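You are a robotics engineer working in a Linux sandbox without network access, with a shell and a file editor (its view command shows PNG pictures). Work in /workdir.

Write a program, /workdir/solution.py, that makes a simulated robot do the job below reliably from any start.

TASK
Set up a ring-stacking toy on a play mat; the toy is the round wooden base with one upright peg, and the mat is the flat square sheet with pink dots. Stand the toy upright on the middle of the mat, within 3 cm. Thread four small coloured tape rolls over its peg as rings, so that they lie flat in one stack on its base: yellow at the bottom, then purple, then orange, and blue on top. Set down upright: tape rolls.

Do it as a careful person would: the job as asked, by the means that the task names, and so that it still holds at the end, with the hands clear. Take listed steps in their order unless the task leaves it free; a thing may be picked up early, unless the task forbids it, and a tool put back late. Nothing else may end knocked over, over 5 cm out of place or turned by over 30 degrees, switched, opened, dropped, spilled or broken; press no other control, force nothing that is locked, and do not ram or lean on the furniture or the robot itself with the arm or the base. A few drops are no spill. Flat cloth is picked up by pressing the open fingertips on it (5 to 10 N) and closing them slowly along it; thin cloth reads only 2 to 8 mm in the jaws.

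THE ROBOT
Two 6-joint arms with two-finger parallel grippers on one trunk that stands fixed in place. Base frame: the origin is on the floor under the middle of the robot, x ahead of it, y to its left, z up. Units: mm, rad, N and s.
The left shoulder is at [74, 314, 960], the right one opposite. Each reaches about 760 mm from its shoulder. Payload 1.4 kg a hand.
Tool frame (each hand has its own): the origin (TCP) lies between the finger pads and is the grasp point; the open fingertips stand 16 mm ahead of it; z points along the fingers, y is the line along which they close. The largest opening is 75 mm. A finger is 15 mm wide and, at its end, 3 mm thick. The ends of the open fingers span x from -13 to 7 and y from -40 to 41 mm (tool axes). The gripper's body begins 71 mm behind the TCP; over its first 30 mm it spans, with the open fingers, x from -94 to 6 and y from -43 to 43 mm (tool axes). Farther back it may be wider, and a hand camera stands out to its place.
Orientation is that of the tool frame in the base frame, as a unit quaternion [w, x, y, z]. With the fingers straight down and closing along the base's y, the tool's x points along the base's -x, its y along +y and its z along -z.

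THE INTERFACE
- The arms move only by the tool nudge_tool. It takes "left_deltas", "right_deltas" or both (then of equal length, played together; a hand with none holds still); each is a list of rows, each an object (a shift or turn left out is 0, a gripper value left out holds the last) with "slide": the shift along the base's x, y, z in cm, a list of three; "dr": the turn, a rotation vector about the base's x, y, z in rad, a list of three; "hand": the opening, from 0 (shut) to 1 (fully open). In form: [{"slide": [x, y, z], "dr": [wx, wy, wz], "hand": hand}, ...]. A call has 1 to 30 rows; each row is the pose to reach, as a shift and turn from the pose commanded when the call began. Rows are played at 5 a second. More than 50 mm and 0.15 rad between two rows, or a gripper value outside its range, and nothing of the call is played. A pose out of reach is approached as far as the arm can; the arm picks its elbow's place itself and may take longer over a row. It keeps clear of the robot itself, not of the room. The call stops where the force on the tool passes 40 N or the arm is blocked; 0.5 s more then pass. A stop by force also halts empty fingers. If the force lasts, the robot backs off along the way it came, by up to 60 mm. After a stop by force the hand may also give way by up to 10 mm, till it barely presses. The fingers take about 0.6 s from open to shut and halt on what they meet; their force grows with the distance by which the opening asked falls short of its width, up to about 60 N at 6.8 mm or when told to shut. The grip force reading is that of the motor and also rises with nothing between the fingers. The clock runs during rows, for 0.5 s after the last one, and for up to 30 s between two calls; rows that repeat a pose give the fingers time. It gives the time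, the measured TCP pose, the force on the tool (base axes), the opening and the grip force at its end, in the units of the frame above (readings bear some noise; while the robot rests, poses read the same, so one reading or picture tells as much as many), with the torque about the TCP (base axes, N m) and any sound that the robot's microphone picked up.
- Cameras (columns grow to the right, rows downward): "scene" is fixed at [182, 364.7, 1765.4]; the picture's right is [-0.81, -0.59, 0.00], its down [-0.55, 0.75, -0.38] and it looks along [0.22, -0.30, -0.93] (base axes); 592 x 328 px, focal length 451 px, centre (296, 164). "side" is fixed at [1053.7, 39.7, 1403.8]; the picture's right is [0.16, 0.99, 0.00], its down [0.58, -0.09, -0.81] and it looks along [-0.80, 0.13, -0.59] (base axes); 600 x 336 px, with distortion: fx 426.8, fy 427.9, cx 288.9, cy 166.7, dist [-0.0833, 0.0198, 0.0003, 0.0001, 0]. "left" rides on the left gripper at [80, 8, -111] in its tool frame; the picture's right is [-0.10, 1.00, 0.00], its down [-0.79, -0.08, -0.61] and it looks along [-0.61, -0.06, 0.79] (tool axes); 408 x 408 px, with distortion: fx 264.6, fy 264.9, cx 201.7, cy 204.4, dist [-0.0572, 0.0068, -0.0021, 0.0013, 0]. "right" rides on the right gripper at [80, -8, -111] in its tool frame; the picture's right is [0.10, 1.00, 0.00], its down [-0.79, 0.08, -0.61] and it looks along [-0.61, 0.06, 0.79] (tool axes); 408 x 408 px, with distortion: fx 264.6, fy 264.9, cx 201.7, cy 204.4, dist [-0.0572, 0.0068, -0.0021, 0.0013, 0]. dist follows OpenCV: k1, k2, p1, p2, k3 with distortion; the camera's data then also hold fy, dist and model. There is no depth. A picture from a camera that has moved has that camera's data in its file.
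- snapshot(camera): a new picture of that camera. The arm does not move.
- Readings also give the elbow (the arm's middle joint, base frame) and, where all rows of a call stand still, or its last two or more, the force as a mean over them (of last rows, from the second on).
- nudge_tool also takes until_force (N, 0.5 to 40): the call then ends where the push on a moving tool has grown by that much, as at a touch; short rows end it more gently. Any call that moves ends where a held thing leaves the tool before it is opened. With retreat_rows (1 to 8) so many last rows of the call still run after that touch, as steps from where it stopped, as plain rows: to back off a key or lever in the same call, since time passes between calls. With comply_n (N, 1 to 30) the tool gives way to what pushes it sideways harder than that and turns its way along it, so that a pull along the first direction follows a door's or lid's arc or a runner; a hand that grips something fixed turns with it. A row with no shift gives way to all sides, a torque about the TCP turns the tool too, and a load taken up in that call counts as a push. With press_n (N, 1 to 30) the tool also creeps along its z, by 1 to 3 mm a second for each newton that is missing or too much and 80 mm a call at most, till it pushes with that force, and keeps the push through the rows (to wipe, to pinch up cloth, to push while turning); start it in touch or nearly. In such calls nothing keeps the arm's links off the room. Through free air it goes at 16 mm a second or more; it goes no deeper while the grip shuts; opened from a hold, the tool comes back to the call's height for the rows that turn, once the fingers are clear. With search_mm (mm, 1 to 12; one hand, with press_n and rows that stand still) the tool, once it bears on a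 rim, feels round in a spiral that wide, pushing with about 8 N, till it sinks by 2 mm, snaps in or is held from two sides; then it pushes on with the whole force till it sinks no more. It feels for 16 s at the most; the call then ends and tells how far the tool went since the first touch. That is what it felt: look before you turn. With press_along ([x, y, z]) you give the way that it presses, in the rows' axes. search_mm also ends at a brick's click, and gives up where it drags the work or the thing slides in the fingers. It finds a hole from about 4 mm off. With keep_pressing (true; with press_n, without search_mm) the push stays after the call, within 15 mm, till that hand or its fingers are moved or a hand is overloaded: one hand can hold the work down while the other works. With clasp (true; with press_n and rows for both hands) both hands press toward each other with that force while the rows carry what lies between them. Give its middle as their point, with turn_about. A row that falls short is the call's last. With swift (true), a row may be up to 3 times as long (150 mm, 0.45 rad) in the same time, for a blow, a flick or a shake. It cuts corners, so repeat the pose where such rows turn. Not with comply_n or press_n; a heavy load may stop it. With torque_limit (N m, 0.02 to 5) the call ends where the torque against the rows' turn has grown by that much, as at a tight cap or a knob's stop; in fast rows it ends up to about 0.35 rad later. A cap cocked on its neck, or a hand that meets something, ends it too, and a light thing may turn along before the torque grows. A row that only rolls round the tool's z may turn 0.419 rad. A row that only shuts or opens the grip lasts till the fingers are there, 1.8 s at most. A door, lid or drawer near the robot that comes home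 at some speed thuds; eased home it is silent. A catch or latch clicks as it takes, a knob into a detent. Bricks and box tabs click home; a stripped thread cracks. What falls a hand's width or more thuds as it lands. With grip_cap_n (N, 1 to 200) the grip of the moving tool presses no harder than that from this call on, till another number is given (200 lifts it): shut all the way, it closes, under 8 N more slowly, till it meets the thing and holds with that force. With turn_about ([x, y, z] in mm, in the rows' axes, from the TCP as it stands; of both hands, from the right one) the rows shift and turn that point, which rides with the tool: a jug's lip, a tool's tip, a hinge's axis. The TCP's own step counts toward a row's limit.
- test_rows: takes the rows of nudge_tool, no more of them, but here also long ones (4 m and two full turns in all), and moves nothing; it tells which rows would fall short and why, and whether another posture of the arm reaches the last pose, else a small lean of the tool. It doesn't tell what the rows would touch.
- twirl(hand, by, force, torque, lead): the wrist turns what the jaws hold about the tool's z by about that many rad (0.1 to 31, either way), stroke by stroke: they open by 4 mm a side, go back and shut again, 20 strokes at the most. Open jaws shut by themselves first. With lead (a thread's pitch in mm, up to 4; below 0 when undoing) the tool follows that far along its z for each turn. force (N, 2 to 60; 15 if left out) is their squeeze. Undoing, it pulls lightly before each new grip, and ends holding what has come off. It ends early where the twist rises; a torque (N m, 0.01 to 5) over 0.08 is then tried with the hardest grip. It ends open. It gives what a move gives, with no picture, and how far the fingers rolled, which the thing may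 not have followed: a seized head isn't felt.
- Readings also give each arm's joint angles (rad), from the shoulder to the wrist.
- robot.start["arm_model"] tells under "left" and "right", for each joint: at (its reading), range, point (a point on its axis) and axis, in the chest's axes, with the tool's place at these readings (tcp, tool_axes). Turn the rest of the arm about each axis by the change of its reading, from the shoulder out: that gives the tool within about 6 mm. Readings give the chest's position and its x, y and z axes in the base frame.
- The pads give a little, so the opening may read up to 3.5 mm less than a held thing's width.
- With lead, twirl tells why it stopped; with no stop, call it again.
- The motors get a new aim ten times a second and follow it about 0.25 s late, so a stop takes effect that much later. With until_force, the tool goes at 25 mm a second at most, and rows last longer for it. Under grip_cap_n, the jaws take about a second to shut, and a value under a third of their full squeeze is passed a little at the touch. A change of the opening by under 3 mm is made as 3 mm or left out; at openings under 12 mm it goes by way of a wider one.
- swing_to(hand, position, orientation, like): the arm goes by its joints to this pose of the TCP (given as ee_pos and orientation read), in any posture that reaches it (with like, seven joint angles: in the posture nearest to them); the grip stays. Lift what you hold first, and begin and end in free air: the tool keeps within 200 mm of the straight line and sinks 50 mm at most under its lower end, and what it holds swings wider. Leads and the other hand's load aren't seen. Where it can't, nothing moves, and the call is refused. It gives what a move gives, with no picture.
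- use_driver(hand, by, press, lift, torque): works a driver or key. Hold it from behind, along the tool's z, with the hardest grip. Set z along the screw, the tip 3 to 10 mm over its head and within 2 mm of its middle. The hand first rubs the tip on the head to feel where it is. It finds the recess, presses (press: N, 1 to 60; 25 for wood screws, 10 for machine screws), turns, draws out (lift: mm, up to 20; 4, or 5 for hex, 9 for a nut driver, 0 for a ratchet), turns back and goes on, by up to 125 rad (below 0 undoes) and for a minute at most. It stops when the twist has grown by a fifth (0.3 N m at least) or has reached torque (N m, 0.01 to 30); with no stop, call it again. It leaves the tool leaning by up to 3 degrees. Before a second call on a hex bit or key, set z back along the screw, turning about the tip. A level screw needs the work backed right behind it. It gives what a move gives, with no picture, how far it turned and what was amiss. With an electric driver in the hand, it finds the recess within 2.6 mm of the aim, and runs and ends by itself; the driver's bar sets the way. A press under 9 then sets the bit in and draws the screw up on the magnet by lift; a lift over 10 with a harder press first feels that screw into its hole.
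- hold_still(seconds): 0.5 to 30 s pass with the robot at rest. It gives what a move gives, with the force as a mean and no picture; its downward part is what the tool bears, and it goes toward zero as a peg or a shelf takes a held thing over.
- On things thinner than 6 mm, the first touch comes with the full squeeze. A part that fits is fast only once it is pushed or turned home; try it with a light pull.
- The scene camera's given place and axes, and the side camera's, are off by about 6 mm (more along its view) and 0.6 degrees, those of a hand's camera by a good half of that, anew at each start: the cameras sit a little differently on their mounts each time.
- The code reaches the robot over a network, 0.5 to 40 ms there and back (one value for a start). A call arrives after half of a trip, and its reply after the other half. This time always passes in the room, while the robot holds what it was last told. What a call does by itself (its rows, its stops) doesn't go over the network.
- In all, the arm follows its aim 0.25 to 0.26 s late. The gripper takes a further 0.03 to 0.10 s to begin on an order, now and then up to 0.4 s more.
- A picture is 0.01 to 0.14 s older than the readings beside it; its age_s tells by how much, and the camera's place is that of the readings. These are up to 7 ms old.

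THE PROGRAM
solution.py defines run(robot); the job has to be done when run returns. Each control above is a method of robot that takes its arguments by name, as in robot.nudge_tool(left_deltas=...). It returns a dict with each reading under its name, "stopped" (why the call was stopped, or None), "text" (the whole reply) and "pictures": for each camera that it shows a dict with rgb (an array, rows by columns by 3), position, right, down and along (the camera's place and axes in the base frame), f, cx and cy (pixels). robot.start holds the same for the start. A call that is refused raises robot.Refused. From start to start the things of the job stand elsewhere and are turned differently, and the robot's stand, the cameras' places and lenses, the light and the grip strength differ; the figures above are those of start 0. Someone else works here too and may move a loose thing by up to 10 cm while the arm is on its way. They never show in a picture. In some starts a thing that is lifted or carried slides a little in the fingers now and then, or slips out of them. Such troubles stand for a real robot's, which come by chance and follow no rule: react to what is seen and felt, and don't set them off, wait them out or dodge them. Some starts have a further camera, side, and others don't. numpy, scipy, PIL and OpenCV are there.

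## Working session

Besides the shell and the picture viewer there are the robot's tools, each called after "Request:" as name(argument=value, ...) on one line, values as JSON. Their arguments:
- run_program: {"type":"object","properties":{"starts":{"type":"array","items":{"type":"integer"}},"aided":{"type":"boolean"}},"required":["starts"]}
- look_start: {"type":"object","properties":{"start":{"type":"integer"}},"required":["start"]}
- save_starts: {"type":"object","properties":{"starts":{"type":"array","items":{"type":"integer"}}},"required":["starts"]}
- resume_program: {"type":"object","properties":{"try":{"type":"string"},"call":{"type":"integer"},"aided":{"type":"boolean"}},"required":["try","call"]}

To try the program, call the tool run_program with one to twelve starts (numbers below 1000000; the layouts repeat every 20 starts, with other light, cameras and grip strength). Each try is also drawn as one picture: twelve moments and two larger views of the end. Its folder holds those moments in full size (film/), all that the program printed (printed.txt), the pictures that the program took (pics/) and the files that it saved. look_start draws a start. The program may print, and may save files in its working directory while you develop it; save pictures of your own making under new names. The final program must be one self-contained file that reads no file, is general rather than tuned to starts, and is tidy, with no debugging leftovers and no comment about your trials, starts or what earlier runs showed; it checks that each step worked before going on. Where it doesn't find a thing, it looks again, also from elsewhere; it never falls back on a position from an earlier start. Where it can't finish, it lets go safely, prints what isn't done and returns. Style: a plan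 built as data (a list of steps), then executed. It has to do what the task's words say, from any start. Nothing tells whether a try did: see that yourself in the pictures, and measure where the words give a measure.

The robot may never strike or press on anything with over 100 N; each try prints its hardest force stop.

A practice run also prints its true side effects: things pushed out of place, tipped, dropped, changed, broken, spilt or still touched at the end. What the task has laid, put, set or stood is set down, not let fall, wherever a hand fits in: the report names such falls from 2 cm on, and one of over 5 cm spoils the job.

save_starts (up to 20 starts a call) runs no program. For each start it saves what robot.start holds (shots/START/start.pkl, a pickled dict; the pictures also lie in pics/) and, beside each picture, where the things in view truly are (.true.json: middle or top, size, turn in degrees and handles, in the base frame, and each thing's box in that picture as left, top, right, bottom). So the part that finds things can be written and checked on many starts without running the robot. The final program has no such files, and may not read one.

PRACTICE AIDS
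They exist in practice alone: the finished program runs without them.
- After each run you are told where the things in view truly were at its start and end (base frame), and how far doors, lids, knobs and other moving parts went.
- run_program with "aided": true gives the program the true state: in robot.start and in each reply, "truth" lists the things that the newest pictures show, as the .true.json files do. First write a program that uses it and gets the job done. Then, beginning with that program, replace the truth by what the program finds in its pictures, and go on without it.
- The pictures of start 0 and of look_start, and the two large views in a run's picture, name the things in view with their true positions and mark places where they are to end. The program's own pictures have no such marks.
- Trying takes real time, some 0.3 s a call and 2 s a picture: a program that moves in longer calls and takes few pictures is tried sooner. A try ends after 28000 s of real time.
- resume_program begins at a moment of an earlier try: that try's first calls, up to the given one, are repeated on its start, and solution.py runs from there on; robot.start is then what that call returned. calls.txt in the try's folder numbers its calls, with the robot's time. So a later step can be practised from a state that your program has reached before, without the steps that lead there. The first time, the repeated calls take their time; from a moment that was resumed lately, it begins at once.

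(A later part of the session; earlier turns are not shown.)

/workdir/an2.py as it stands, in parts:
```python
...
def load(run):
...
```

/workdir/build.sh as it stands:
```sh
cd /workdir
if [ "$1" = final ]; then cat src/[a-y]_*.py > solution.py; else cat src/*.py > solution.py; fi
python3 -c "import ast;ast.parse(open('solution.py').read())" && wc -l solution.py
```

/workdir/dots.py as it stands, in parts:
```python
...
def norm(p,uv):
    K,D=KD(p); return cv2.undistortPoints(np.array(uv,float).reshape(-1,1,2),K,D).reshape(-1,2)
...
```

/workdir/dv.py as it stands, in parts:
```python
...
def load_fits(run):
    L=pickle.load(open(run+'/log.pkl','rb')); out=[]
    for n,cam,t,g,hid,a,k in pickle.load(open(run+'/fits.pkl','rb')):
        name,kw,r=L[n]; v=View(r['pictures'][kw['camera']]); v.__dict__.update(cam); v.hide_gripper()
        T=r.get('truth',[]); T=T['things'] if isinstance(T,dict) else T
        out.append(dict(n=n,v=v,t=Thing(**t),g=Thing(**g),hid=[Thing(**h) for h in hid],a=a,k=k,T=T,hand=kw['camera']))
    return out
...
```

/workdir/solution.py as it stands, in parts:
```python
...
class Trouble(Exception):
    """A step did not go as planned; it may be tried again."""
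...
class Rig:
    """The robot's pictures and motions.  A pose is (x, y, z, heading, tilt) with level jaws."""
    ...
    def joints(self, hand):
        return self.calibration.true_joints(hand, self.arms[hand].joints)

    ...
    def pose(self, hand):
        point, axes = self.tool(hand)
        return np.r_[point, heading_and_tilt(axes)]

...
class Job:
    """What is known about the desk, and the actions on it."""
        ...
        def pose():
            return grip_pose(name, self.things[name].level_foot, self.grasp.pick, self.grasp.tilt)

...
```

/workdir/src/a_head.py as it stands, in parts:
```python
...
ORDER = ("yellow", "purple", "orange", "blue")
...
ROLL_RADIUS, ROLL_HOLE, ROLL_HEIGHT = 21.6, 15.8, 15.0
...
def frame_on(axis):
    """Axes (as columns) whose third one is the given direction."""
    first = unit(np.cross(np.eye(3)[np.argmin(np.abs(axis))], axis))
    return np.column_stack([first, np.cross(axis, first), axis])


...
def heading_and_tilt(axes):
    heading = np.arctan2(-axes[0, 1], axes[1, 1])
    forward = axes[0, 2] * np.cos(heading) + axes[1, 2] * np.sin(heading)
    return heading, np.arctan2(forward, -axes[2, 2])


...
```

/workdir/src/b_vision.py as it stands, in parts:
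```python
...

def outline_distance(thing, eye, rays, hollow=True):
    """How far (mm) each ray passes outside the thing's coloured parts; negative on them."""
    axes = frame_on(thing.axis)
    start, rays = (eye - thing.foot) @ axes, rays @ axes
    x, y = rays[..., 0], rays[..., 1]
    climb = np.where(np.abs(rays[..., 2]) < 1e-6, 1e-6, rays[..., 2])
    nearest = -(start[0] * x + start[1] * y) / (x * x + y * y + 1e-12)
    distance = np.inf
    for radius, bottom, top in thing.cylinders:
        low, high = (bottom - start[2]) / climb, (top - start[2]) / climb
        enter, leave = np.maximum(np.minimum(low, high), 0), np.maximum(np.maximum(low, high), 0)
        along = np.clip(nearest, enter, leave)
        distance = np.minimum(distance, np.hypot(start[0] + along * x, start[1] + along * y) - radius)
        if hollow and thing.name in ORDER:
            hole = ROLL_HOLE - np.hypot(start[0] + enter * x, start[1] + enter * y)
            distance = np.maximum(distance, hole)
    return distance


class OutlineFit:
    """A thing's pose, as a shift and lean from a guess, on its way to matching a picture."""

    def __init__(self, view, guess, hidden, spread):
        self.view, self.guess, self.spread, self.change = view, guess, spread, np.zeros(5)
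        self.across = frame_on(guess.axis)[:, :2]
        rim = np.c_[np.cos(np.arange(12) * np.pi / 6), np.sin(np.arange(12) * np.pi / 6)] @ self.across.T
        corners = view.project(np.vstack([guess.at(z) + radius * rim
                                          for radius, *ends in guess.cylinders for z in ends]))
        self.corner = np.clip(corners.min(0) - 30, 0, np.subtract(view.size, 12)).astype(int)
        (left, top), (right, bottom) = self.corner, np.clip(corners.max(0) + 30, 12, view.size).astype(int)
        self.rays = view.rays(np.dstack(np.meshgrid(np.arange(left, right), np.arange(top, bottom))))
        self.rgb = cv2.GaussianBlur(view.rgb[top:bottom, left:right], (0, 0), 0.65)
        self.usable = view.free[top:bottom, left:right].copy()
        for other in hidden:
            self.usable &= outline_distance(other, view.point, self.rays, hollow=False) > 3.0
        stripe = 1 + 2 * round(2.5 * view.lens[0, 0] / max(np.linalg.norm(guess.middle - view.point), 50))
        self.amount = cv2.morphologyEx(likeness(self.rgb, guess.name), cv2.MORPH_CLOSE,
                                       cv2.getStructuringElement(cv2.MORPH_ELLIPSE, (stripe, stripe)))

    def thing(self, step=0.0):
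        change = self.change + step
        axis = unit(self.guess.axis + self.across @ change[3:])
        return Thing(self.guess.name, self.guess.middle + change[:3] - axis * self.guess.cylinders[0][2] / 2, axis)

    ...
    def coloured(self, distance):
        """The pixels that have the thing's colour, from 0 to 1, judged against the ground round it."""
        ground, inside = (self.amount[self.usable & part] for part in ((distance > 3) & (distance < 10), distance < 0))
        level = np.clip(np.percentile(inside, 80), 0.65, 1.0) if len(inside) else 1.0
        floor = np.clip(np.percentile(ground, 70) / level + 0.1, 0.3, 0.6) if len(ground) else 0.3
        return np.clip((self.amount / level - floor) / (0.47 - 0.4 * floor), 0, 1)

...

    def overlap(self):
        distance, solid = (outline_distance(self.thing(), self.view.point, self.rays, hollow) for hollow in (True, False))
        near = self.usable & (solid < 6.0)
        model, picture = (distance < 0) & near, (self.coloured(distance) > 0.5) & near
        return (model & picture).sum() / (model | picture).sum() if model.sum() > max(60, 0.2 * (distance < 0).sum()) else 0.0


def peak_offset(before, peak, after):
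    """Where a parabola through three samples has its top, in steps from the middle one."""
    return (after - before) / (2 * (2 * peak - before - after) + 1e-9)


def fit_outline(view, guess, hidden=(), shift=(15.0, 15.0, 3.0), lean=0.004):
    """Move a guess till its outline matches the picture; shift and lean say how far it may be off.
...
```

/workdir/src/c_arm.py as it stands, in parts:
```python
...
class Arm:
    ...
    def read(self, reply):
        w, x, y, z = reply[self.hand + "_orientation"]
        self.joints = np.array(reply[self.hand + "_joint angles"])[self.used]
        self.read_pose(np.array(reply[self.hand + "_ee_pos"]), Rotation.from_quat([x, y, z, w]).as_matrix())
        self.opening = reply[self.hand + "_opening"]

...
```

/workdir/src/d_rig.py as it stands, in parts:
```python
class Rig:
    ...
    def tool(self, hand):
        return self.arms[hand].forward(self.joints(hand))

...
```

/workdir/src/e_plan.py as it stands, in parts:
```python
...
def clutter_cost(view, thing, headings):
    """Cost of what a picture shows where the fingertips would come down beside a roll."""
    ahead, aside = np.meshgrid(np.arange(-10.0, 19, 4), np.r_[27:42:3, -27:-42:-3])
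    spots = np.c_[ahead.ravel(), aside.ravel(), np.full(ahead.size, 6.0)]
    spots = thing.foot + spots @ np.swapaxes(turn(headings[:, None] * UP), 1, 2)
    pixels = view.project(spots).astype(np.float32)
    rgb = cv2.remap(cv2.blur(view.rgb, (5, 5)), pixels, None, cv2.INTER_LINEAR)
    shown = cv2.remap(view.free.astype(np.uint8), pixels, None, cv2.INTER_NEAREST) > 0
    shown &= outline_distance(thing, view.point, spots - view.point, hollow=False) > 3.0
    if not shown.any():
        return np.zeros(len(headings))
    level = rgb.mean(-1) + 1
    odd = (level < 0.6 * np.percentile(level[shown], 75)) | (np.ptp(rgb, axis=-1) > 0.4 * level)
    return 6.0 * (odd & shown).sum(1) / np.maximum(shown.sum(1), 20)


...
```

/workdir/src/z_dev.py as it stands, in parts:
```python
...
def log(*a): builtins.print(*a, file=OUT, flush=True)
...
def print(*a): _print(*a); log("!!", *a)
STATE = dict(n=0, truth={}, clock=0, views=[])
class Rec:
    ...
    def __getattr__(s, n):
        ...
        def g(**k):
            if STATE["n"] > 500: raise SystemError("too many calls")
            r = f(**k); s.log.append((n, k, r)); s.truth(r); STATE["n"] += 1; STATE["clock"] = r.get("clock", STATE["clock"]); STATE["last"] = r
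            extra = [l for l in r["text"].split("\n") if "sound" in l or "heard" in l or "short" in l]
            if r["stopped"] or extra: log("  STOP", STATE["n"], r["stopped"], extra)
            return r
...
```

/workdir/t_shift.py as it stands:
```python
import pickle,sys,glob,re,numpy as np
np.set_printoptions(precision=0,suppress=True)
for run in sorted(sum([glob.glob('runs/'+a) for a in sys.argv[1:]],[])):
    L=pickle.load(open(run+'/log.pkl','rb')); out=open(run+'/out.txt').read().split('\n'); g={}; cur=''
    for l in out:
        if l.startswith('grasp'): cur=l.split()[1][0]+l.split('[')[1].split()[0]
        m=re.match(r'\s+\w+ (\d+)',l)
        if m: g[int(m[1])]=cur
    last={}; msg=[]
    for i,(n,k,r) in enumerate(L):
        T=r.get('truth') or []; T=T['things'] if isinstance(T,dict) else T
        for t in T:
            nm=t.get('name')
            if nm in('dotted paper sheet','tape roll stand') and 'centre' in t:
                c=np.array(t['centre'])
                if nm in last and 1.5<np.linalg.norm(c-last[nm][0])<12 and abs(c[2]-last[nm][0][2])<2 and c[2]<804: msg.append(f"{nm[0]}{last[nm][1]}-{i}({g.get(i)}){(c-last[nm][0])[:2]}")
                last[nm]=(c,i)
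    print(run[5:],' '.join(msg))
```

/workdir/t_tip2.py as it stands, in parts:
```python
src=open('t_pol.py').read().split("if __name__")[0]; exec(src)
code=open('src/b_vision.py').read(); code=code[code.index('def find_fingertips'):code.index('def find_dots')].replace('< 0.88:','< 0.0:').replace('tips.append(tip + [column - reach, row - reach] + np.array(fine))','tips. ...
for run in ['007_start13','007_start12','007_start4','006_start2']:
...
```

View /workdir/v/a.png

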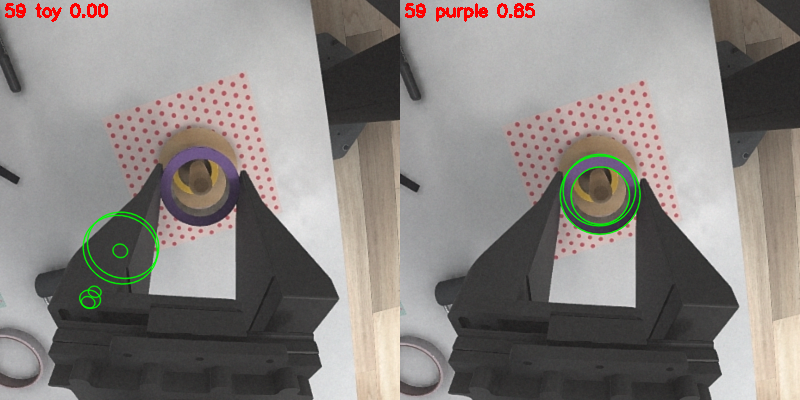

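```bash
cd /workdir && python3 - <<'EOF'
import re
p='src/b_vision.py'; s=open(p).read()
old=s[s.index('def outline_distance'):s.index('class OutlineFit')]
new='''def outline_distance(thing, eye, rays, part="coloured"):
    """How far (mm) each ray passes outside a part of the thing; negative on it.

    For a roll the part is its "coloured" faces, its "wall" with the card core, or its "solid" hull.
    """
    axes = frame_on(thing.axis)
    start, rays = (eye - thing.foot) @ axes, rays @ axes
    x, y = rays[..., 0], rays[..., 1]
    climb = np.where(np.abs(rays[..., 2]) < 1e-6, 1e-6, rays[..., 2])
    nearest = -(start[0] * x + start[1] * y) / (x * x + y * y + 1e-12)

    def off_axis(along):
        return np.hypot(start[0] + along * x, start[1] + along * y)

    distance = np.inf
    for radius, bottom, top in thing.cylinders:
        low, high = (bottom - start[2]) / climb, (top - start[2]) / climb
        enter, leave = np.maximum(np.minimum(low, high), 0), np.maximum(np.maximum(low, high), 0)
        distance = np.minimum(distance, off_axis(np.clip(nearest, enter, leave)) - radius)
        if thing.name in ORDER and part != "solid":
            widest = off_axis(enter) if part == "coloured" else np.maximum(off_axis(enter), off_axis(leave))
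            distance = np.maximum(distance, ROLL_HOLE - widest)
    return distance


'''
s=s.replace(old,new)
s=s.replace('outline_distance(other, view.point, self.rays, hollow=False) > 3.0','outline_distance(other, view.point, self.rays, "wall") > 3.0')
old=s[s.index('    def overlap(self):'):s.index('def peak_offset')]
new='''    def overlap(self):
        distance, solid = (outline_distance(self.thing(), self.view.point, self.rays, part)
                           for part in ("coloured", "solid"))
        near = self.usable & (solid < 6.0)
        model, picture = (distance < 0) & near, (self.coloured(distance) > 0.5) & near
        if model.sum() < max(60, 0.14 * (distance < 0).sum()):
            return 0.0
        return (model & picture).sum() / (model | picture).sum()


'''
s=s.replace(old,new)
open(p,'w').write(s)
p='src/e_plan.py'; s=open(p).read()
s=s.replace('spots - view.point, hollow=False) > 3.0','spots - view.point, "solid") > 3.0')
open(p,'w').write(s)
EOF
grep -n hollow src/*.py; cat > t_see.py <<'EOF'
exec(open('dv.py').read())
import re
for run in sorted(glob.glob('runs/008*')):
    F=load_fits(run); msg=[]
    for f in F:
        if f['t'].name=='toy' and f['v'].opening<50 and f['v'].opening>30 and f['t'].foot[2]<760 and np.linalg.norm(f['t'].foot-f['g'].foot)<5:
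            tilt=np.degrees(heading_and_tilt(f['v'].tool[1])[1])
            if tilt<-5:
                t=fit_outline(f['v'],f['g'],f['hid'],*f['a'],**f['k'])
                fit=OutlineFit(f['v'],t,f['hid'],np.ones(5)); d=outline_distance(t,f['v'].point,fit.rays)
                msg.append('%d(%.0f) %.2f>%.2f vis %.2f d%s'%(f['n'],tilt,f['t'].match,t.match,((d<0)&fit.usable).sum()/(d<0).sum(),t.foot-f['t'].foot))
    print(run[-8:],'; '.join(msg))
EOF
python3 t_see.py
```

```text
_start13 40(-20) 0.97>0.98 vis 0.52 d[-0.  -0.1  1.8]
_start16 41(-20) 0.97>0.98 vis 0.53 d[ 0.1  0.  -0.2]
_start19 42(-20) 0.98>0.98 vis 0.58 d[-0.  -0.  -0.3]; 44(-20) 0.98>0.98 vis 0.55 d[0.  0.1 0.8]
_start20 43(-20) 0.98>0.98 vis 0.61 d[-0.  -0.  -0.4]; 45(-20) 0.97>0.98 vis 0.59 d[-0.  -0.  -0.7]
_start21 
_start22 
_start23 37(-20) 0.97>0.97 vis 0.61 d[ 0.  -0.   0.2]; 39(-20) 0.96>0.97 vis 0.56 d[-0.   0.1  0.3]
_start25 45(-20) 0.98>0.98 vis 0.63 d[-0.1  0.1 -0.3]; 47(-20) 0.97>0.97 vis 0.58 d[-0.1 -0.1  0.1]
_start26 40(-20) 0.98>0.98 vis 0.60 d[ 0.  -0.   0.1]; 42(-20) 0.98>0.98 vis 0.56 d[0.  0.  0.2]
_start27 
_start30 37(-20) 0.98>0.98 vis 0.58 d[-0.  -0.1 -0.3]; 39(-20) 0.98>0.98 vis 0.59 d[ 0.  -0.1  0.8]; 59(-25) 0.00>0.97 vis 0.31 d[ 0.1 -0.1 -0.6]; 77(-20) 0.98>0.98 vis 0.44 d[-0.  -0.   0.1]; 79(-20) 0.97>0.97 vis 0.42 d[-0.  -0.  -0.7]; 104(-10) 0.97>0.97 vis 0.47 d[-0.  -0.  -0.6]; 106(-10) 0.97>0.96 vis 0.47 d[-0.  -0.  -0.9]
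8_start4 
```

```bash
cd /workdir && sh build.sh && cat summ.py
```

```text
1538 solution.py
import sys,re,pickle,numpy as np
np.set_printoptions(precision=0,suppress=True,linewidth=200)
for run in sys.argv[1:]:
    lines=open(run+'/out.txt').read().split('\n')
    print('==',run)
    for l in lines:
        if l.startswith('!!') or 'STOP' in l or 'Error' in l: print('  ',re.sub(' +',' ',l)[:210])
```

Request:
run_program(starts=[24,28,29,31,32,33,34,35,36,37,38,39], aided=true)

```text
start 24: the program ran to its end; ended at 240 s after 133 calls; force stops 0; side effects: none; picture: runs/009_start24/film.png
truly, at the start (base frame, mm): tape roll stand middle [514.0, 295.0, 802.0], turned -18.0 degrees; dotted paper sheet middle [505.0, 50.0, 750.0], its own corners [[424.0, 120.0, 750.0], [434.0, -31.0, 750.0], [586.0, -21.0, 750.0], [576.0, 131.0, 750.0]], 100% lying open; washi tape roll middle [413.0, 269.0, 757.0], turned 115.0 degrees; peg of the tape roll stand top [514.0, 295.0, 762.0], turned -18.0 degrees; washi tape roll middle [391.0, -39.0, 757.0], turned -91.0 degrees; washi tape roll middle [502.0, -182.0, 757.0], turned 47.0 degrees; washi tape roll middle [607.0, -93.0, 757.0], turned 134.0 degrees
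truly, at the end (base frame, mm): tape roll stand middle [505.0, 52.0, 802.0], turned -47.0 degrees; dotted paper sheet middle [505.0, 50.0, 750.0], its own corners [[424.0, 120.0, 750.0], [435.0, -32.0, 750.0], [586.0, -21.0, 750.0], [575.0, 131.0, 750.0]], 100% lying open; washi tape roll middle [504.0, 53.0, 770.0], turned 91.0 degrees; peg of the tape roll stand top [505.0, 52.0, 762.0], turned -47.0 degrees; washi tape roll middle [505.0, 53.0, 785.0], turned -74.0 degrees; washi tape roll middle [505.0, 53.0, 800.0], turned 71.0 degrees; washi tape roll middle [507.0, 55.0, 815.0], turned 153.0 degrees
truly, parts that move: brayer drum turns from 0 (shut) to 360 (open) degrees: -0 at the start, -0 to -0 on the way, -0 at the end; tweezer leg turns from 0 (shut) to 3 (open) degrees: -0 at the start, -0 to -0 on the way, -0 at the end; tape runner roller turns from 0 (shut) to 360 (open) degrees: -0 at the start, -0 to -0 on the way, -0 at the end; album ring half turns from 0 (shut) to 100 (open) degrees: 0 at the start, 0 to 0 on the way, 0 at the end
Done.
calls 133 clock 240.4 real 292

start 28: the program ran to its end; ended at 250 s after 133 calls; force stops 0; side effects: none; picture: runs/009_start28/film.png
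truly, at the start (base frame, mm): tape roll stand middle [539.0, 273.0, 802.0], turned 134.0 degrees; dotted paper sheet middle [505.0, 50.0, 750.0], its own corners [[424.0, 121.0, 750.0], [434.0, -31.0, 750.0], [586.0, -21.0, 750.0], [576.0, 131.0, 750.0]], 100% lying open; washi tape roll middle [405.0, 231.0, 757.0], turned 157.0 degrees; peg of the tape roll stand top [539.0, 273.0, 762.0], turned 134.0 degrees; washi tape roll middle [424.0, -127.0, 757.0], turned 147.0 degrees; washi tape roll middle [516.0, -262.0, 757.0], turned 134.0 degrees; washi tape roll middle [612.0, -65.0, 757.0], turned -105.0 degrees
truly, at the end (base frame, mm): tape roll stand middle [506.0, 51.0, 802.0], turned 116.0 degrees; dotted paper sheet middle [505.0, 50.0, 750.0], its own corners [[424.0, 121.0, 750.0], [434.0, -31.0, 750.0], [586.0, -20.0, 750.0], [575.0, 131.0, 750.0]], 100% lying open; washi tape roll middle [507.0, 52.0, 769.0], turned 139.0 degrees; peg of the tape roll stand top [506.0, 51.0, 762.0], turned 116.0 degrees; washi tape roll middle [504.0, 51.0, 784.0], turned 168.0 degrees; washi tape roll middle [506.0, 52.0, 799.0], turned 168.0 degrees; washi tape roll middle [506.0, 53.0, 814.0], turned -89.0 degrees
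truly, parts that move: brayer drum turns from 0 (shut) to 360 (open) degrees: -0 at the start, -0 to -0 on the way, -0 at the end; tweezer leg turns from 0 (shut) to 3 (open) degrees: -0 at the start, -0 to -0 on the way, -0 at the end; tape runner roller turns from 0 (shut) to 360 (open) degrees: -0 at the start, -0 to -0 on the way, -0 at the end; album ring half turns from 0 (shut) to 100 (open) degrees: 0 at the start, 0 to 0 on the way, 0 at the end
Done.
calls 133 clock 250.0 real 295

start 29: the program ran to its end; ended at 239 s after 129 calls; force stops 0; side effects: none; picture: runs/009_start29/film.png
truly, at the start (base frame, mm): tape roll stand middle [562.0, 294.0, 802.0], turned 81.0 degrees; dotted paper sheet middle [505.0, 50.0, 750.0], its own corners [[424.0, 120.0, 750.0], [434.0, -31.0, 750.0], [586.0, -21.0, 750.0], [576.0, 131.0, 750.0]], 100% lying open; washi tape roll middle [424.0, 174.0, 757.0], turned 72.0 degrees; peg of the tape roll stand top [562.0, 294.0, 762.0], turned 81.0 degrees; washi tape roll middle [415.0, -83.0, 757.0], turned 118.0 degrees; washi tape roll middle [503.0, -188.0, 757.0], turned 132.0 degrees; washi tape roll middle [614.0, -171.0, 757.0], turned 79.0 degrees
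truly, at the end (base frame, mm): tape roll stand middle [504.0, 53.0, 802.0], turned 51.0 degrees; dotted paper sheet middle [505.0, 50.0, 750.0], its own corners [[424.0, 121.0, 750.0], [434.0, -31.0, 750.0], [585.0, -21.0, 750.0], [576.0, 131.0, 750.0]], 100% lying open; washi tape roll middle [504.0, 54.0, 769.0], turned 61.0 degrees; peg of the tape roll stand top [504.0, 53.0, 762.0], turned 51.0 degrees; washi tape roll middle [503.0, 55.0, 784.0], turned 137.0 degrees; washi tape roll middle [504.0, 55.0, 799.0], turned 156.0 degrees; washi tape roll middle [504.0, 54.0, 814.0], turned 105.0 degrees
truly, parts that move: brayer drum turns from 0 (shut) to 360 (open) degrees: -0 at the start, -0 to -0 on the way, -0 at the end; tweezer leg turns from 0 (shut) to 3 (open) degrees: -0 at the start, -0 to -0 on the way, -0 at the end; tape runner roller turns from 0 (shut) to 360 (open) degrees: -0 at the start, -0 to -0 on the way, -0 at the end; album ring half turns from 0 (shut) to 100 (open) degrees: 0 at the start, 0 to 0 on the way, 0 at the end
Done.
calls 129 clock 238.7 real 285

start 31: the program ran to its end; ended at 240 s after 127 calls; force stops 0; side effects: none; picture: runs/009_start31/film.png
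truly, at the start (base frame, mm): tape roll stand middle [441.0, 358.0, 802.0], turned 177.0 degrees; dotted paper sheet middle [405.0, 50.0, 750.0], its own corners [[324.0, 120.0, 750.0], [334.0, -31.0, 750.0], [486.0, -21.0, 750.0], [476.0, 131.0, 750.0]], 100% lying open; washi tape roll middle [312.0, 201.0, 757.0], turned -42.0 degrees; peg of the tape roll stand top [441.0, 358.0, 762.0], turned 177.0 degrees; washi tape roll middle [388.0, -126.0, 757.0], turned 31.0 degrees; washi tape roll middle [428.0, -268.0, 757.0], turned 84.0 degrees; washi tape roll middle [507.0, -165.0, 757.0], turned -154.0 degrees; journal pen middle [562.0, -129.0, 756.0], turned 2.0 degrees; pen cap middle [566.0, -186.0, 756.0], turned 2.0 degrees; tweezer leg middle [626.0, -17.0, 754.0], turned to -0.0 degrees (shut 0.0, open 3.0); brayer drum middle [575.0, 135.0, 763.0], turned to -0.0 degrees (shut 0.0, open 360.0); tweezers middle [634.0, -22.0, 750.0], turned -47.0 degrees
truly, at the end (base frame, mm): tape roll stand middle [405.0, 50.0, 802.0], turned 132.0 degrees; dotted paper sheet middle [405.0, 50.0, 750.0], its own corners [[324.0, 120.0, 750.0], [334.0, -31.0, 750.0], [486.0, -21.0, 750.0], [475.0, 131.0, 750.0]], 100% lying open; washi tape roll middle [405.0, 50.0, 769.0], turned 12.0 degrees; peg of the tape roll stand top [405.0, 50.0, 762.0], turned 132.0 degrees; washi tape roll middle [406.0, 52.0, 784.0], turned 47.0 degrees; washi tape roll middle [404.0, 50.0, 799.0], turned 126.0 degrees; washi tape roll middle [403.0, 49.0, 814.0], turned -125.0 degrees; journal card middle [592.0, -487.0, 750.0], turned -102.0 degrees; journal card middle [585.0, -390.0, 750.0], turned -88.0 degrees; lace strip middle [588.0, -575.0, 751.0], its own corners [[535.0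, -552.0, 750.0], [532.0, -573.0, 750.0], [641.0, -597.0, 750.0], [644.0, -575.0, 750.0]], 100% lying open
truly, parts that move: tweezer leg turns from 0 (shut) to 3 (open) degrees: -0 at the start, -0 to -0 on the way, -0 at the end; brayer drum turns from 0 (shut) to 360 (open) degrees: -0 at the start, -0 to -0 on the way, -0 at the end; tape runner roller turns from 0 (shut) to 360 (open) degrees: -0 at the start, -0 to -0 on the way, -0 at the end; album ring half turns from 0 (shut) to 100 (open) degrees: 0 at the start, 0 to 0 on the way, 0 at the end
Done.
calls 127 clock 240.5 real 290

start 32: the program ran to its end; ended at 245 s after 129 calls; force stops 0; side effects: none; picture: runs/009_start32/film.png
truly, at the start (base frame, mm): tape roll stand middle [472.0, 236.0, 802.0], turned -171.0 degrees; dotted paper sheet middle [455.0, 50.0, 750.0], its own corners [[374.0, 120.0, 750.0], [384.0, -31.0, 750.0], [536.0, -21.0, 750.0], [526.0, 131.0, 750.0]], 100% lying open; washi tape roll middle [343.0, 200.0, 757.0], turned 33.0 degrees; peg of the tape roll stand top [472.0, 236.0, 762.0], turned -171.0 degrees; washi tape roll middle [363.0, -166.0, 757.0], turned 69.0 degrees; washi tape roll middle [443.0, -181.0, 757.0], turned 24.0 degrees; washi tape roll middle [486.0, -94.0, 757.0], turned 19.0 degrees; journal pen middle [612.0, -129.0, 756.0], turned 2.0 degrees
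truly, at the end (base frame, mm): tape roll stand middle [458.0, 48.0, 802.0], turned 163.0 degrees; dotted paper sheet middle [454.0, 50.0, 750.0], its own corners [[373.0, 121.0, 750.0], [383.0, -31.0, 750.0], [535.0, -21.0, 750.0], [525.0, 131.0, 750.0]], 100% lying open; washi tape roll middle [460.0, 49.0, 770.0], turned -62.0 degrees; peg of the tape roll stand top [458.0, 48.0, 762.0], turned 163.0 degrees; washi tape roll middle [459.0, 49.0, 785.0], turned 92.0 degrees; washi tape roll middle [455.0, 48.0, 800.0], turned 37.0 degrees; washi tape roll middle [457.0, 49.0, 815.0], turned 33.0 degrees
truly, parts that move: brayer drum turns from 0 (shut) to 360 (open) degrees: -0 at the start, -0 to -0 on the way, -0 at the end; tweezer leg turns from 0 (shut) to 3 (open) degrees: -0 at the start, -0 to -0 on the way, -0 at the end; tape runner roller turns from 0 (shut) to 360 (open) degrees: -0 at the start, -0 to -0 on the way, -0 at the end; album ring half turns from 0 (shut) to 100 (open) degrees: 0 at the start, 0 to 0 on the way, 0 at the end
Done.
calls 129 clock 245.0 real 292

start 33: the program ran to its end; ended at 249 s after 133 calls; force stops 0; side effects: none; picture: runs/009_start33/film.png
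truly, at the start (base frame, mm): tape roll stand middle [483.0, 320.0, 802.0], turned 20.0 degrees; dotted paper sheet middle [455.0, 100.0, 750.0], its own corners [[374.0, 170.0, 750.0], [384.0, 19.0, 750.0], [536.0, 29.0, 750.0], [526.0, 181.0, 750.0]], 100% lying open; washi tape roll middle [372.0, 330.0, 757.0], turned -11.0 degrees; peg of the tape roll stand top [483.0, 320.0, 762.0], turned 20.0 degrees; washi tape roll middle [342.0, -23.0, 757.0], turned 62.0 degrees; washi tape roll middle [508.0, -160.0, 757.0], turned 93.0 degrees; washi tape roll middle [527.0, -72.0, 757.0], turned 47.0 degrees; journal pen middle [612.0, -79.0, 756.0], turned 2.0 degrees; pen cap middle [616.0, -136.0, 756.0], turned 2.0 degrees
truly, at the end (base frame, mm): tape roll stand middle [455.0, 103.0, 802.0], turned -11.0 degrees; dotted paper sheet middle [455.0, 101.0, 750.0], its own corners [[374.0, 171.0, 750.0], [385.0, 19.0, 750.0], [536.0, 30.0, 750.0], [526.0, 182.0, 750.0]], 100% lying open; washi tape roll middle [459.0, 105.0, 770.0], turned 12.0 degrees; peg of the tape roll stand top [455.0, 103.0, 762.0], turned -11.0 degrees; washi tape roll middle [454.0, 103.0, 785.0], turned 88.0 degrees; washi tape roll middle [456.0, 104.0, 800.0], turned 114.0 degrees; washi tape roll middle [455.0, 104.0, 815.0], turned 67.0 degrees
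truly, parts that move: brayer drum turns from 0 (shut) to 360 (open) degrees: -0 at the start, -0 to -0 on the way, -0 at the end; tweezer leg turns from 0 (shut) to 3 (open) degrees: -0 at the start, -0 to -0 on the way, -0 at the end; tape runner roller turns from 0 (shut) to 360 (open) degrees: -0 at the start, -0 to -0 on the way, -0 at the end; album ring half turns from 0 (shut) to 100 (open) degrees: 0 at the start, 0 to 0 on the way, 0 at the end
Done.
calls 133 clock 249.4 real 295

start 34: the program ran to its end; ended at 235 s after 127 calls; force stops 0; side effects: none; picture: runs/009_start34/film.png
truly, at the start (base frame, mm): tape roll stand middle [532.0, 249.0, 802.0], turned -172.0 degrees; dotted paper sheet middle [505.0, 50.0, 750.0], its own corners [[424.0, 120.0, 750.0], [434.0, -31.0, 750.0], [586.0, -21.0, 750.0], [576.0, 131.0, 750.0]], 100% lying open; washi tape roll middle [384.0, 109.0, 757.0], turned -86.0 degrees; peg of the tape roll stand top [532.0, 249.0, 762.0], turned -172.0 degrees; washi tape roll middle [399.0, -155.0, 757.0], turned -155.0 degrees; washi tape roll middle [533.0, -181.0, 757.0], turned 129.0 degrees; washi tape roll middle [557.0, -66.0, 757.0], turned 51.0 degrees
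truly, at the end (base frame, mm): tape roll stand middle [507.0, 54.0, 802.0], turned 164.0 degrees; dotted paper sheet middle [507.0, 51.0, 750.0], its own corners [[427.0, 122.0, 750.0], [436.0, -30.0, 750.0], [588.0, -20.0, 750.0], [578.0, 132.0, 750.0]], 100% lying open; washi tape roll middle [510.0, 58.0, 770.0], turned -85.0 degrees; peg of the tape roll stand top [507.0, 54.0, 762.0], turned 164.0 degrees; washi tape roll middle [509.0, 58.0, 785.0], turned -129.0 degrees; washi tape roll middle [508.0, 54.0, 800.0], turned 154.0 degrees; washi tape roll middle [507.0, 56.0, 815.0], turned 66.0 degrees
truly, parts that move: brayer drum turns from 0 (shut) to 360 (open) degrees: -0 at the start, -0 to -0 on the way, -0 at the end; tweezer leg turns from 0 (shut) to 3 (open) degrees: -0 at the start, -0 to -0 on the way, -0 at the end; tape runner roller turns from 0 (shut) to 360 (open) degrees: -0 at the start, -0 to -0 on the way, -0 at the end; album ring half turns from 0 (shut) to 100 (open) degrees: 0 at the start, 0 to 0 on the way, 0 at the end
Done.
calls 127 clock 234.8 real 276

start 35: the program ran to its end; ended at 243 s after 131 calls; force stops 0; side effects: none; picture: runs/009_start35/film.png
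truly, at the start (base frame, mm): tape roll stand middle [421.0, 238.0, 802.0], turned 46.0 degrees; dotted paper sheet middle [455.0, 0.0, 750.0], its own corners [[374.0, 70.0, 750.0], [384.0, -81.0, 750.0], [536.0, -71.0, 750.0], [526.0, 81.0, 750.0]], 100% lying open; washi tape roll middle [337.0, 87.0, 757.0], turned 69.0 degrees; peg of the tape roll stand top [421.0, 238.0, 762.0], turned 46.0 degrees; washi tape roll middle [338.0, -139.0, 757.0], turned 123.0 degrees; washi tape roll middle [422.0, -305.0, 757.0], turned -92.0 degrees; washi tape roll middle [481.0, -114.0, 757.0], turned -106.0 degrees; journal pen middle [612.0, -179.0, 756.0], turned 2.0 degrees
truly, at the end (base frame, mm): tape roll stand middle [455.0, 2.0, 802.0], turned 18.0 degrees; dotted paper sheet middle [455.0, 0.0, 750.0], its own corners [[374.0, 70.0, 750.0], [385.0, -81.0, 750.0], [536.0, -71.0, 750.0], [526.0, 81.0, 750.0]], 100% lying open; washi tape roll middle [457.0, -1.0, 770.0], turned 68.0 degrees; peg of the tape roll stand top [455.0, 2.0, 762.0], turned 18.0 degrees; washi tape roll middle [457.0, 2.0, 785.0], turned 147.0 degrees; washi tape roll middle [455.0, 3.0, 800.0], turned -57.0 degrees; washi tape roll middle [455.0, 1.0, 815.0], turned -93.0 degrees
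truly, parts that move: brayer drum turns from 0 (shut) to 360 (open) degrees: -0 at the start, -0 to -0 on the way, -0 at the end; tweezer leg turns from 0 (shut) to 3 (open) degrees: -0 at the start, -0 to -0 on the way, -0 at the end; album ring half turns from 0 (shut) to 100 (open) degrees: 0 at the start, 0 to 0 on the way, 0 at the end; tape runner roller turns from 0 (shut) to 360 (open) degrees: -0 at the start, -0 to -0 on the way, -0 at the end
Done.
calls 131 clock 242.8 real 291

start 36: the program ran to its end; ended at 253 s after 136 calls; force stops 0; side effects: none; picture: runs/009_start36/film.png
truly, at the start (base frame, mm): tape roll stand middle [439.0, 138.0, 802.0], turned 101.0 degrees; dotted paper sheet middle [405.0, 0.0, 750.0], its own corners [[324.0, 70.0, 750.0], [334.0, -81.0, 750.0], [486.0, -71.0, 750.0], [476.0, 81.0, 750.0]], 100% lying open; washi tape roll middle [279.0, 60.0, 757.0], turned -73.0 degrees; peg of the tape roll stand top [439.0, 138.0, 762.0], turned 101.0 degrees; washi tape roll middle [302.0, -184.0, 757.0], turned 26.0 degrees; washi tape roll middle [402.0, -341.0, 757.0], turned -50.0 degrees; washi tape roll middle [438.0, -202.0, 757.0], turned 2.0 degrees; pen cap middle [566.0, -236.0, 756.0], turned 2.0 degrees; journal pen middle [562.0, -179.0, 756.0], turned 2.0 degrees; album ring middle [626.0, -268.0, 752.0], turned -90.0 degrees; album ring half middle [627.0, -298.0, 752.0], turned to 0.0 degrees (shut 0.0, open 100.0); journal card middle [585.0, -440.0, 750.0], turned -88.0 degrees; tweezer leg middle [626.0, -67.0, 754.0], turned to -0.0 degrees (shut 0.0, open 3.0); tweezers middle [634.0, -72.0, 750.0], turned -47.0 degrees; tape runner middle [628.0, 328.0, 761.0], turned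 -93.0 degrees; leaf-shaped ink pad lid middle [677.0, -148.0, 763.0], turned -117.0 degrees
truly, at the end (base frame, mm): tape roll stand middle [406.0, 1.0, 802.0], turned 83.0 degrees; dotted paper sheet middle [405.0, 0.0, 750.0], its own corners [[324.0, 70.0, 750.0], [335.0, -81.0, 750.0], [486.0, -71.0, 750.0], [476.0, 81.0, 750.0]], 100% lying open; washi tape roll middle [401.0, 6.0, 769.0], turned -55.0 degrees; peg of the tape roll stand top [406.0, 1.0, 762.0], turned 83.0 degrees; washi tape roll middle [406.0, 3.0, 784.0], turned 47.0 degrees; washi tape roll middle [404.0, 1.0, 799.0], turned -2.0 degrees; washi tape roll middle [406.0, 1.0, 814.0], turned 29.0 degrees; journal card middle [585.0, -440.0, 750.0], turned -88.0 degrees; journal card middle [592.0, -537.0, 750.0], turned -102.0 degrees
truly, parts that move: album ring half turns from 0 (shut) to 100 (open) degrees: 0 at the start, 0 to 0 on the way, 0 at the end; tweezer leg turns from 0 (shut) to 3 (open) degrees: -0 at the start, -0 to -0 on the way, -0 at the end; brayer drum turns from 0 (shut) to 360 (open) degrees: -0 at the start, -0 to -0 on the way, -0 at the end
Done.
calls 136 clock 253.3 real 287

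start 37: the program ran to its end; ended at 240 s after 126 calls; force stops 0; side effects: none; picture: runs/009_start37/film.png
truly, at the start (base frame, mm): tape roll stand middle [397.0, 374.0, 802.0], turned -47.0 degrees; dotted paper sheet middle [455.0, 100.0, 750.0], its own corners [[374.0, 171.0, 750.0], [384.0, 19.0, 750.0], [536.0, 29.0, 750.0], [526.0, 181.0, 750.0]], 100% lying open; washi tape roll middle [377.0, 234.0, 757.0], turned -89.0 degrees; peg of the tape roll stand top [397.0, 374.0, 762.0], turned -47.0 degrees; washi tape roll middle [378.0, -63.0, 757.0], turned 140.0 degrees; washi tape roll middle [482.0, -152.0, 757.0], turned 34.0 degrees; washi tape roll middle [524.0, -19.0, 757.0], turned -177.0 degrees; journal card middle [635.0, -340.0, 750.0], turned -88.0 degrees; pen cap middle [616.0, -136.0, 756.0], turned 2.0 degrees; journal card middle [642.0, -437.0, 750.0], turned -102.0 degrees; album ring half middle [677.0, -197.0, 752.0], turned to 0.0 degrees (shut 0.0, open 100.0); album ring middle [676.0, -168.0, 752.0], turned -90.0 degrees; journal pen middle [612.0, -79.0, 756.0], turned 2.0 degrees; lace strip middle [638.0, -525.0, 751.0], its own corners [[585.0, -501.0, 750.0], [582.0, -523.0, 750.0], [691.0, -547.0, 750.0], [694.0, -525.0, 750.0]], 100% lying open; square ink pad lid middle [735.0, -330.0, 762.0], turned -82.0 degrees; square ink pad middle [735.0, -330.0, 756.0], turned -82.0 degrees
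truly, at the end (base frame, mm): tape roll stand middle [453.0, 100.0, 802.0], turned -87.0 degrees; dotted paper sheet middle [455.0, 100.0, 750.0], its own corners [[374.0, 171.0, 750.0], [384.0, 19.0, 750.0], [536.0, 29.0, 750.0], [526.0, 181.0, 750.0]], 100% lying open; washi tape roll middle [453.0, 99.0, 770.0], turned -24.0 degrees; peg of the tape roll stand top [453.0, 100.0, 762.0], turned -87.0 degrees; washi tape roll middle [455.0, 102.0, 785.0], turned 162.0 degrees; washi tape roll middle [455.0, 101.0, 800.0], turned 61.0 degrees; washi tape roll middle [453.0, 101.0, 815.0], turned -162.0 degrees
truly, parts that move: album ring half turns from 0 (shut) to 100 (open) degrees: 0 at the start, 0 to 0 on the way, 0 at the end; brayer drum turns from 0 (shut) to 360 (open) degrees: -0 at the start, -0 to -0 on the way, -0 at the end; tweezer leg turns from 0 (shut) to 3 (open) degrees: -0 at the start, -0 to -0 on the way, -0 at the end; tape runner roller turns from 0 (shut) to 360 (open) degrees: -0 at the start, -0 to -0 on the way, -0 at the end
Done.
calls 126 clock 239.7 real 281

start 38: the program ran to its end; ended at 253 s after 130 calls; force stops 0; side effects: none; picture: runs/009_start38/film.png
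truly, at the start (base frame, mm): tape roll stand middle [461.0, 174.0, 802.0], turned 98.0 degrees; dotted paper sheet middle [405.0, 0.0, 750.0], its own corners [[324.0, 70.0, 750.0], [334.0, -81.0, 750.0], [486.0, -71.0, 750.0], [476.0, 81.0, 750.0]], 100% lying open; washi tape roll middle [308.0, 154.0, 757.0], turned -173.0 degrees; peg of the tape roll stand top [461.0, 174.0, 762.0], turned 98.0 degrees; washi tape roll middle [300.0, -199.0, 757.0], turned -125.0 degrees; washi tape roll middle [408.0, -269.0, 757.0], turned -23.0 degrees; washi tape roll middle [464.0, -153.0, 757.0], turned -162.0 degrees; journal pen middle [562.0, -179.0, 756.0], turned 2.0 degrees; pen cap middle [566.0, -236.0, 756.0], turned 2.0 degrees; tweezer leg middle [626.0, -67.0, 754.0], turned to -0.0 degrees (shut 0.0, open 3.0); tweezers middle [634.0, -72.0, 750.0], turned -47.0 degrees; brayer drum middle [575.0, 85.0, 763.0], turned to -0.0 degrees (shut 0.0, open 360.0); album ring middle [626.0, -268.0, 752.0], turned -90.0 degrees; album ring half middle [627.0, -298.0, 752.0], turned to 0.0 degrees (shut 0.0, open 100.0); leaf-shaped ink pad lid middle [677.0, -148.0, 763.0], turned -117.0 degrees
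truly, at the end (base frame, mm): tape roll stand middle [405.0, 3.0, 802.0], turned 77.0 degrees; dotted paper sheet middle [405.0, 0.0, 750.0], its own corners [[324.0, 70.0, 750.0], [335.0, -82.0, 750.0], [487.0, -70.0, 750.0], [475.0, 81.0, 750.0]], 100% lying open; washi tape roll middle [404.0, 5.0, 770.0], turned -116.0 degrees; peg of the tape roll stand top [405.0, 3.0, 762.0], turned 77.0 degrees; washi tape roll middle [406.0, 7.0, 785.0], turned -101.0 degrees; washi tape roll middle [407.0, 6.0, 800.0], turned 14.0 degrees; washi tape roll middle [406.0, 4.0, 815.0], turned -141.0 degrees; journal card middle [585.0, -440.0, 750.0], turned -88.0 degrees; journal card middle [592.0, -537.0, 750.0], turned -102.0 degrees
truly, parts that move: tweezer leg turns from 0 (shut) to 3 (open) degrees: -0 at the start, -0 to -0 on the way, -0 at the end; brayer drum turns from 0 (shut) to 360 (open) degrees: -0 at the start, -0 to -0 on the way, -0 at the end; album ring half turns from 0 (shut) to 100 (open) degrees: 0 at the start, 0 to 0 on the way, 0 at the end; tape runner roller turns from 0 (shut) to 360 (open) degrees: -0 at the start, -0 to -0 on the way, -0 at the end
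Done.
calls 130 clock 252.8 real 304

start 39: the program ran to its end; ended at 238 s after 129 calls; force stops 0; side effects: none; picture: runs/009_start39/film.png
truly, at the start (base frame, mm): tape roll stand middle [410.0, 320.0, 802.0], turned 117.0 degrees; dotted paper sheet middle [405.0, 50.0, 750.0], its own corners [[324.0, 120.0, 750.0], [334.0, -31.0, 750.0], [486.0, -21.0, 750.0], [476.0, 131.0, 750.0]], 100% lying open; washi tape roll middle [387.0, 179.0, 757.0], turned 13.0 degrees; peg of the tape roll stand top [410.0, 320.0, 762.0], turned 117.0 degrees; washi tape roll middle [385.0, -99.0, 757.0], turned -92.0 degrees; washi tape roll middle [405.0, -254.0, 757.0], turned 174.0 degrees; washi tape roll middle [456.0, -119.0, 757.0], turned 178.0 degrees; journal pen middle [562.0, -129.0, 756.0], turned 2.0 degrees; pen cap middle [566.0, -186.0, 756.0], turned 2.0 degrees; tweezer leg middle [626.0, -17.0, 754.0], turned to -0.0 degrees (shut 0.0, open 3.0); tweezers middle [634.0, -22.0, 750.0], turned -47.0 degrees; brayer drum middle [575.0, 135.0, 763.0], turned to -0.0 degrees (shut 0.0, open 360.0)
truly, at the end (base frame, mm): tape roll stand middle [404.0, 51.0, 802.0], turned 77.0 degrees; dotted paper sheet middle [405.0, 50.0, 750.0], its own corners [[324.0, 121.0, 750.0], [334.0, -31.0, 750.0], [486.0, -21.0, 750.0], [476.0, 131.0, 750.0]], 100% lying open; washi tape roll middle [403.0, 51.0, 769.0], turned 72.0 degrees; peg of the tape roll stand top [404.0, 51.0, 762.0], turned 77.0 degrees; washi tape roll middle [402.0, 53.0, 784.0], turned -77.0 degrees; washi tape roll middle [402.0, 51.0, 799.0], turned -147.0 degrees; washi tape roll middle [403.0, 50.0, 814.0], turned -161.0 degrees; journal card middle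 [592.0, -487.0, 750.0], turned -102.0 degrees; journal card middle [585.0, -390.0, 750.0], turned -88.0 degrees; lace strip middle [588.0, -575.0, 751.0], its own corners [[535.0, -552.0, 750.0], [532.0, -573.0, 750.0], [641.0, -597.0, 750.0], [644.0, -575.0, 750.0]], 100% lying open
truly, parts that move: tweezer leg turns from 0 (shut) to 3 (open) degrees: -0 at the start, -0 to -0 on the way, -0 at the end; brayer drum turns from 0 (shut) to 360 (open) degrees: -0 at the start, -0 to -0 on the way, -0 at the end; tape runner roller turns from 0 (shut) to 360 (open) degrees: -0 at the start, -0 to -0 on the way, -0 at the end; album ring half turns from 0 (shut) to 100 (open) degrees: 0 at the start, 0 to 0 on the way, 0 at the end
Done.
calls 129 clock 237.7 real 276
```

```bash
cd /workdir && ls runs | tail -15 && python3 summ.py runs/009* && python3 t_dist.py '009*' && python3 t_shift.py '009*'
```

```text
008_start27
008_start30
008_start4
009_start24
009_start28
009_start29
009_start31
009_start32
009_start33
009_start34
009_start35
009_start36
009_start37
009_start38
009_start39
== runs/009_start24
   !! Done.
== runs/009_start28
   !! Done.
== runs/009_start29
   !! Done.
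== runs/009_start31
   !! Done.
== runs/009_start32
   !! Done.
== runs/009_start33
   !! Done.
== runs/009_start34
   !! Done.
== runs/009_start35
   !! Done.
== runs/009_start36
   !! Done.
== runs/009_start37
   !! Done.
== runs/009_start38
   !! Done.
== runs/009_start39
   !! Done.
009_start24 moved yellow@31 [ 45. -40.   1.]
009_start28 
009_start29 
009_start31 
009_start32 slide yellow@38 [-1.6  0.1  3.1] lean 2.2; moved orange@85 [-39.  48.   1.]; moved orange@87 [-19.  23.  -1.]; slide blue@117 [ 3.7 -0.   7.8] lean 3.2
009_start33 moved orange@89 [-55.  26.   1.]; moved orange@91 [-31.  14.  -1.]
009_start34 
009_start35 slide yellow@41 [6.5 0.2 7.4] lean 0.8
009_start36 
009_start37 
009_start38 moved yellow@32 [ 29. -12.   0.]; moved yellow@34 [ 39. -15.   0.]
009_start39 
009_start24 
009_start28 
009_start29 
009_start31 
009_start32 t16-17(t10.)[0. 2.]
009_start33 t16-17(t10.)[0. 2.]
009_start34 t16-17(t25.)[0. 2.] t67-68(p30.)[2. 2.]
009_start35 
009_start36 
009_start37 t23-24(t10.)[-1. -2.]
009_start38 t18-19(t10.)[1. 3.]
009_start39 
```

View /workdir/runs/009_start36/film.png

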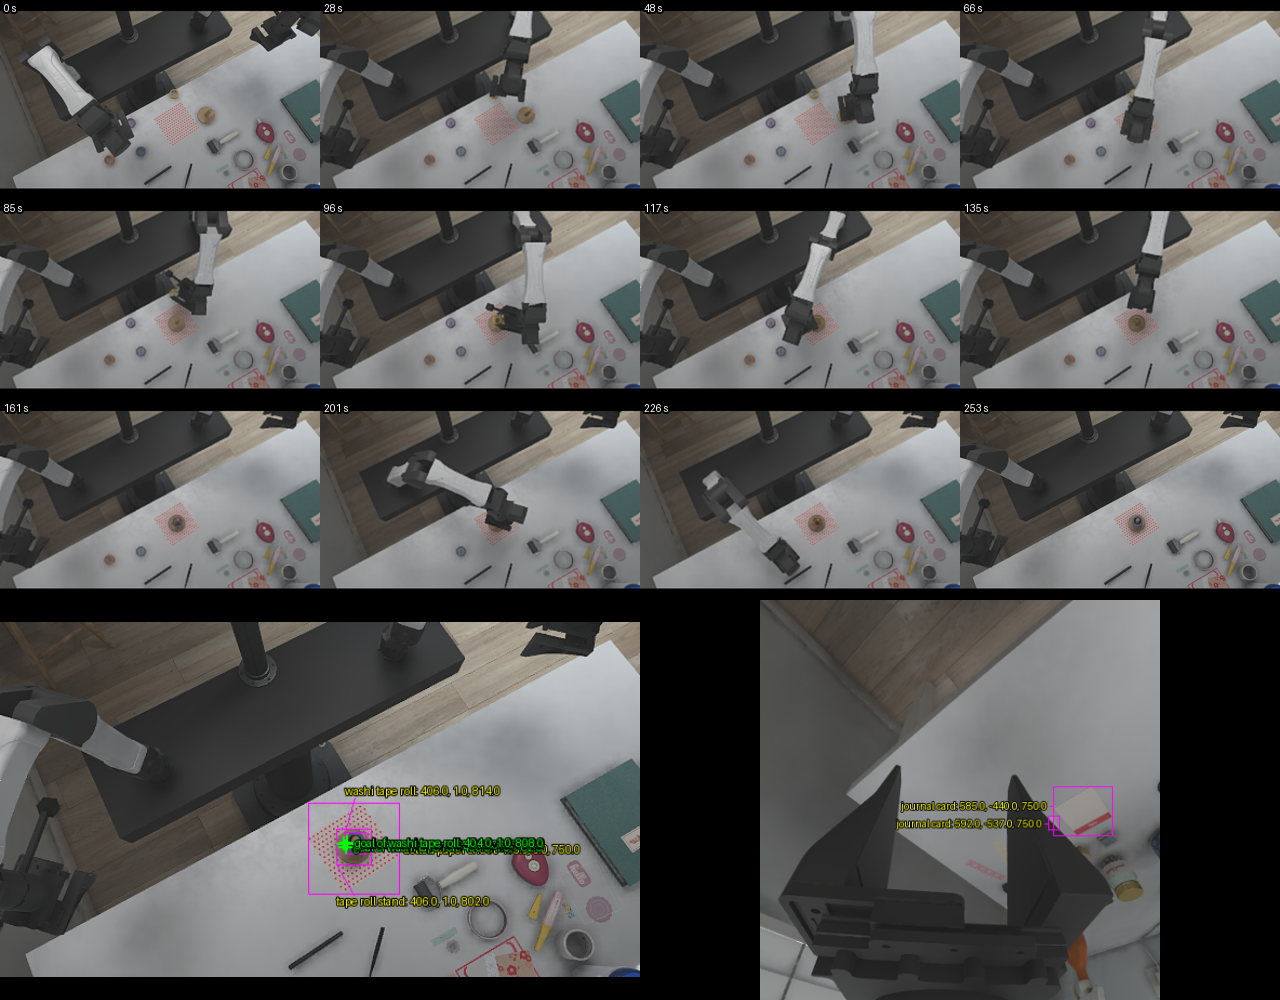

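```bash
cd /workdir && cat > dev_drop.py <<'EOF'


# ---- development only: make rolls fall on the way, to exercise the recovery
import random, zlib
_job_init = Job.__init__
def job_init(self, robot):
    STATE["job"] = self; STATE["dropped"] = set()
    STATE["rnd"] = random.Random(zlib.crc32(repr((robot.start["left_ee_pos"], robot.start["right_force"])).encode()))
    _job_init(self, robot)
Job.__init__ = job_init
_play = Rig.play
def play(self, hand, rows, **o):
    job = STATE["job"]
    if job.load and job.load.thing.name in ORDER and job.load.thing.name not in STATE["dropped"] and len(rows) > 12:
        STATE["dropped"].add(job.load.thing.name)
        k = STATE["rnd"].randint(3, len(rows) - 2)
        rows = [dict(r) for r in rows[:k + 2]]
        for r in rows[k:]: r["hand"] = 0.7
        self.read(self.robot.nudge_tool(**{hand + "_deltas": rows}))
        log("!! DROP", job.load.thing.name, k, self.pose(hand)[:3], "toy", job.things["toy"].foot)
        self.read(self.robot.nudge_tool(**{hand + "_deltas": [{"hand": 0.0}]}))
        self.arms[hand].command = self.arms[hand].joints.copy()
        r = self.robot.snapshot(camera="scene")
        log("!! LIES", [(np.array(t["centre"]), t["tilt"]) for t in STATE["truth"] if t["name"] == "washi tape roll"])
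        raise Trouble("dropped on purpose")
    return _play(self, hand, rows, **o)
Rig.play = play
EOF
sed -i 's/STATE\["n"\] > 500/STATE["n"] > 700/' src/z_dev.py
cat > build.sh <<'EOF'
cd /workdir
if [ "$1" = final ]; then cat src/[a-y]_*.py > solution.py; else cat src/*.py $1 > solution.py; fi
python3 -c "import ast;ast.parse(open('solution.py').read())" && wc -l solution.py
EOF
sh build.sh dev_drop.py
```

```text
1565 solution.py
```

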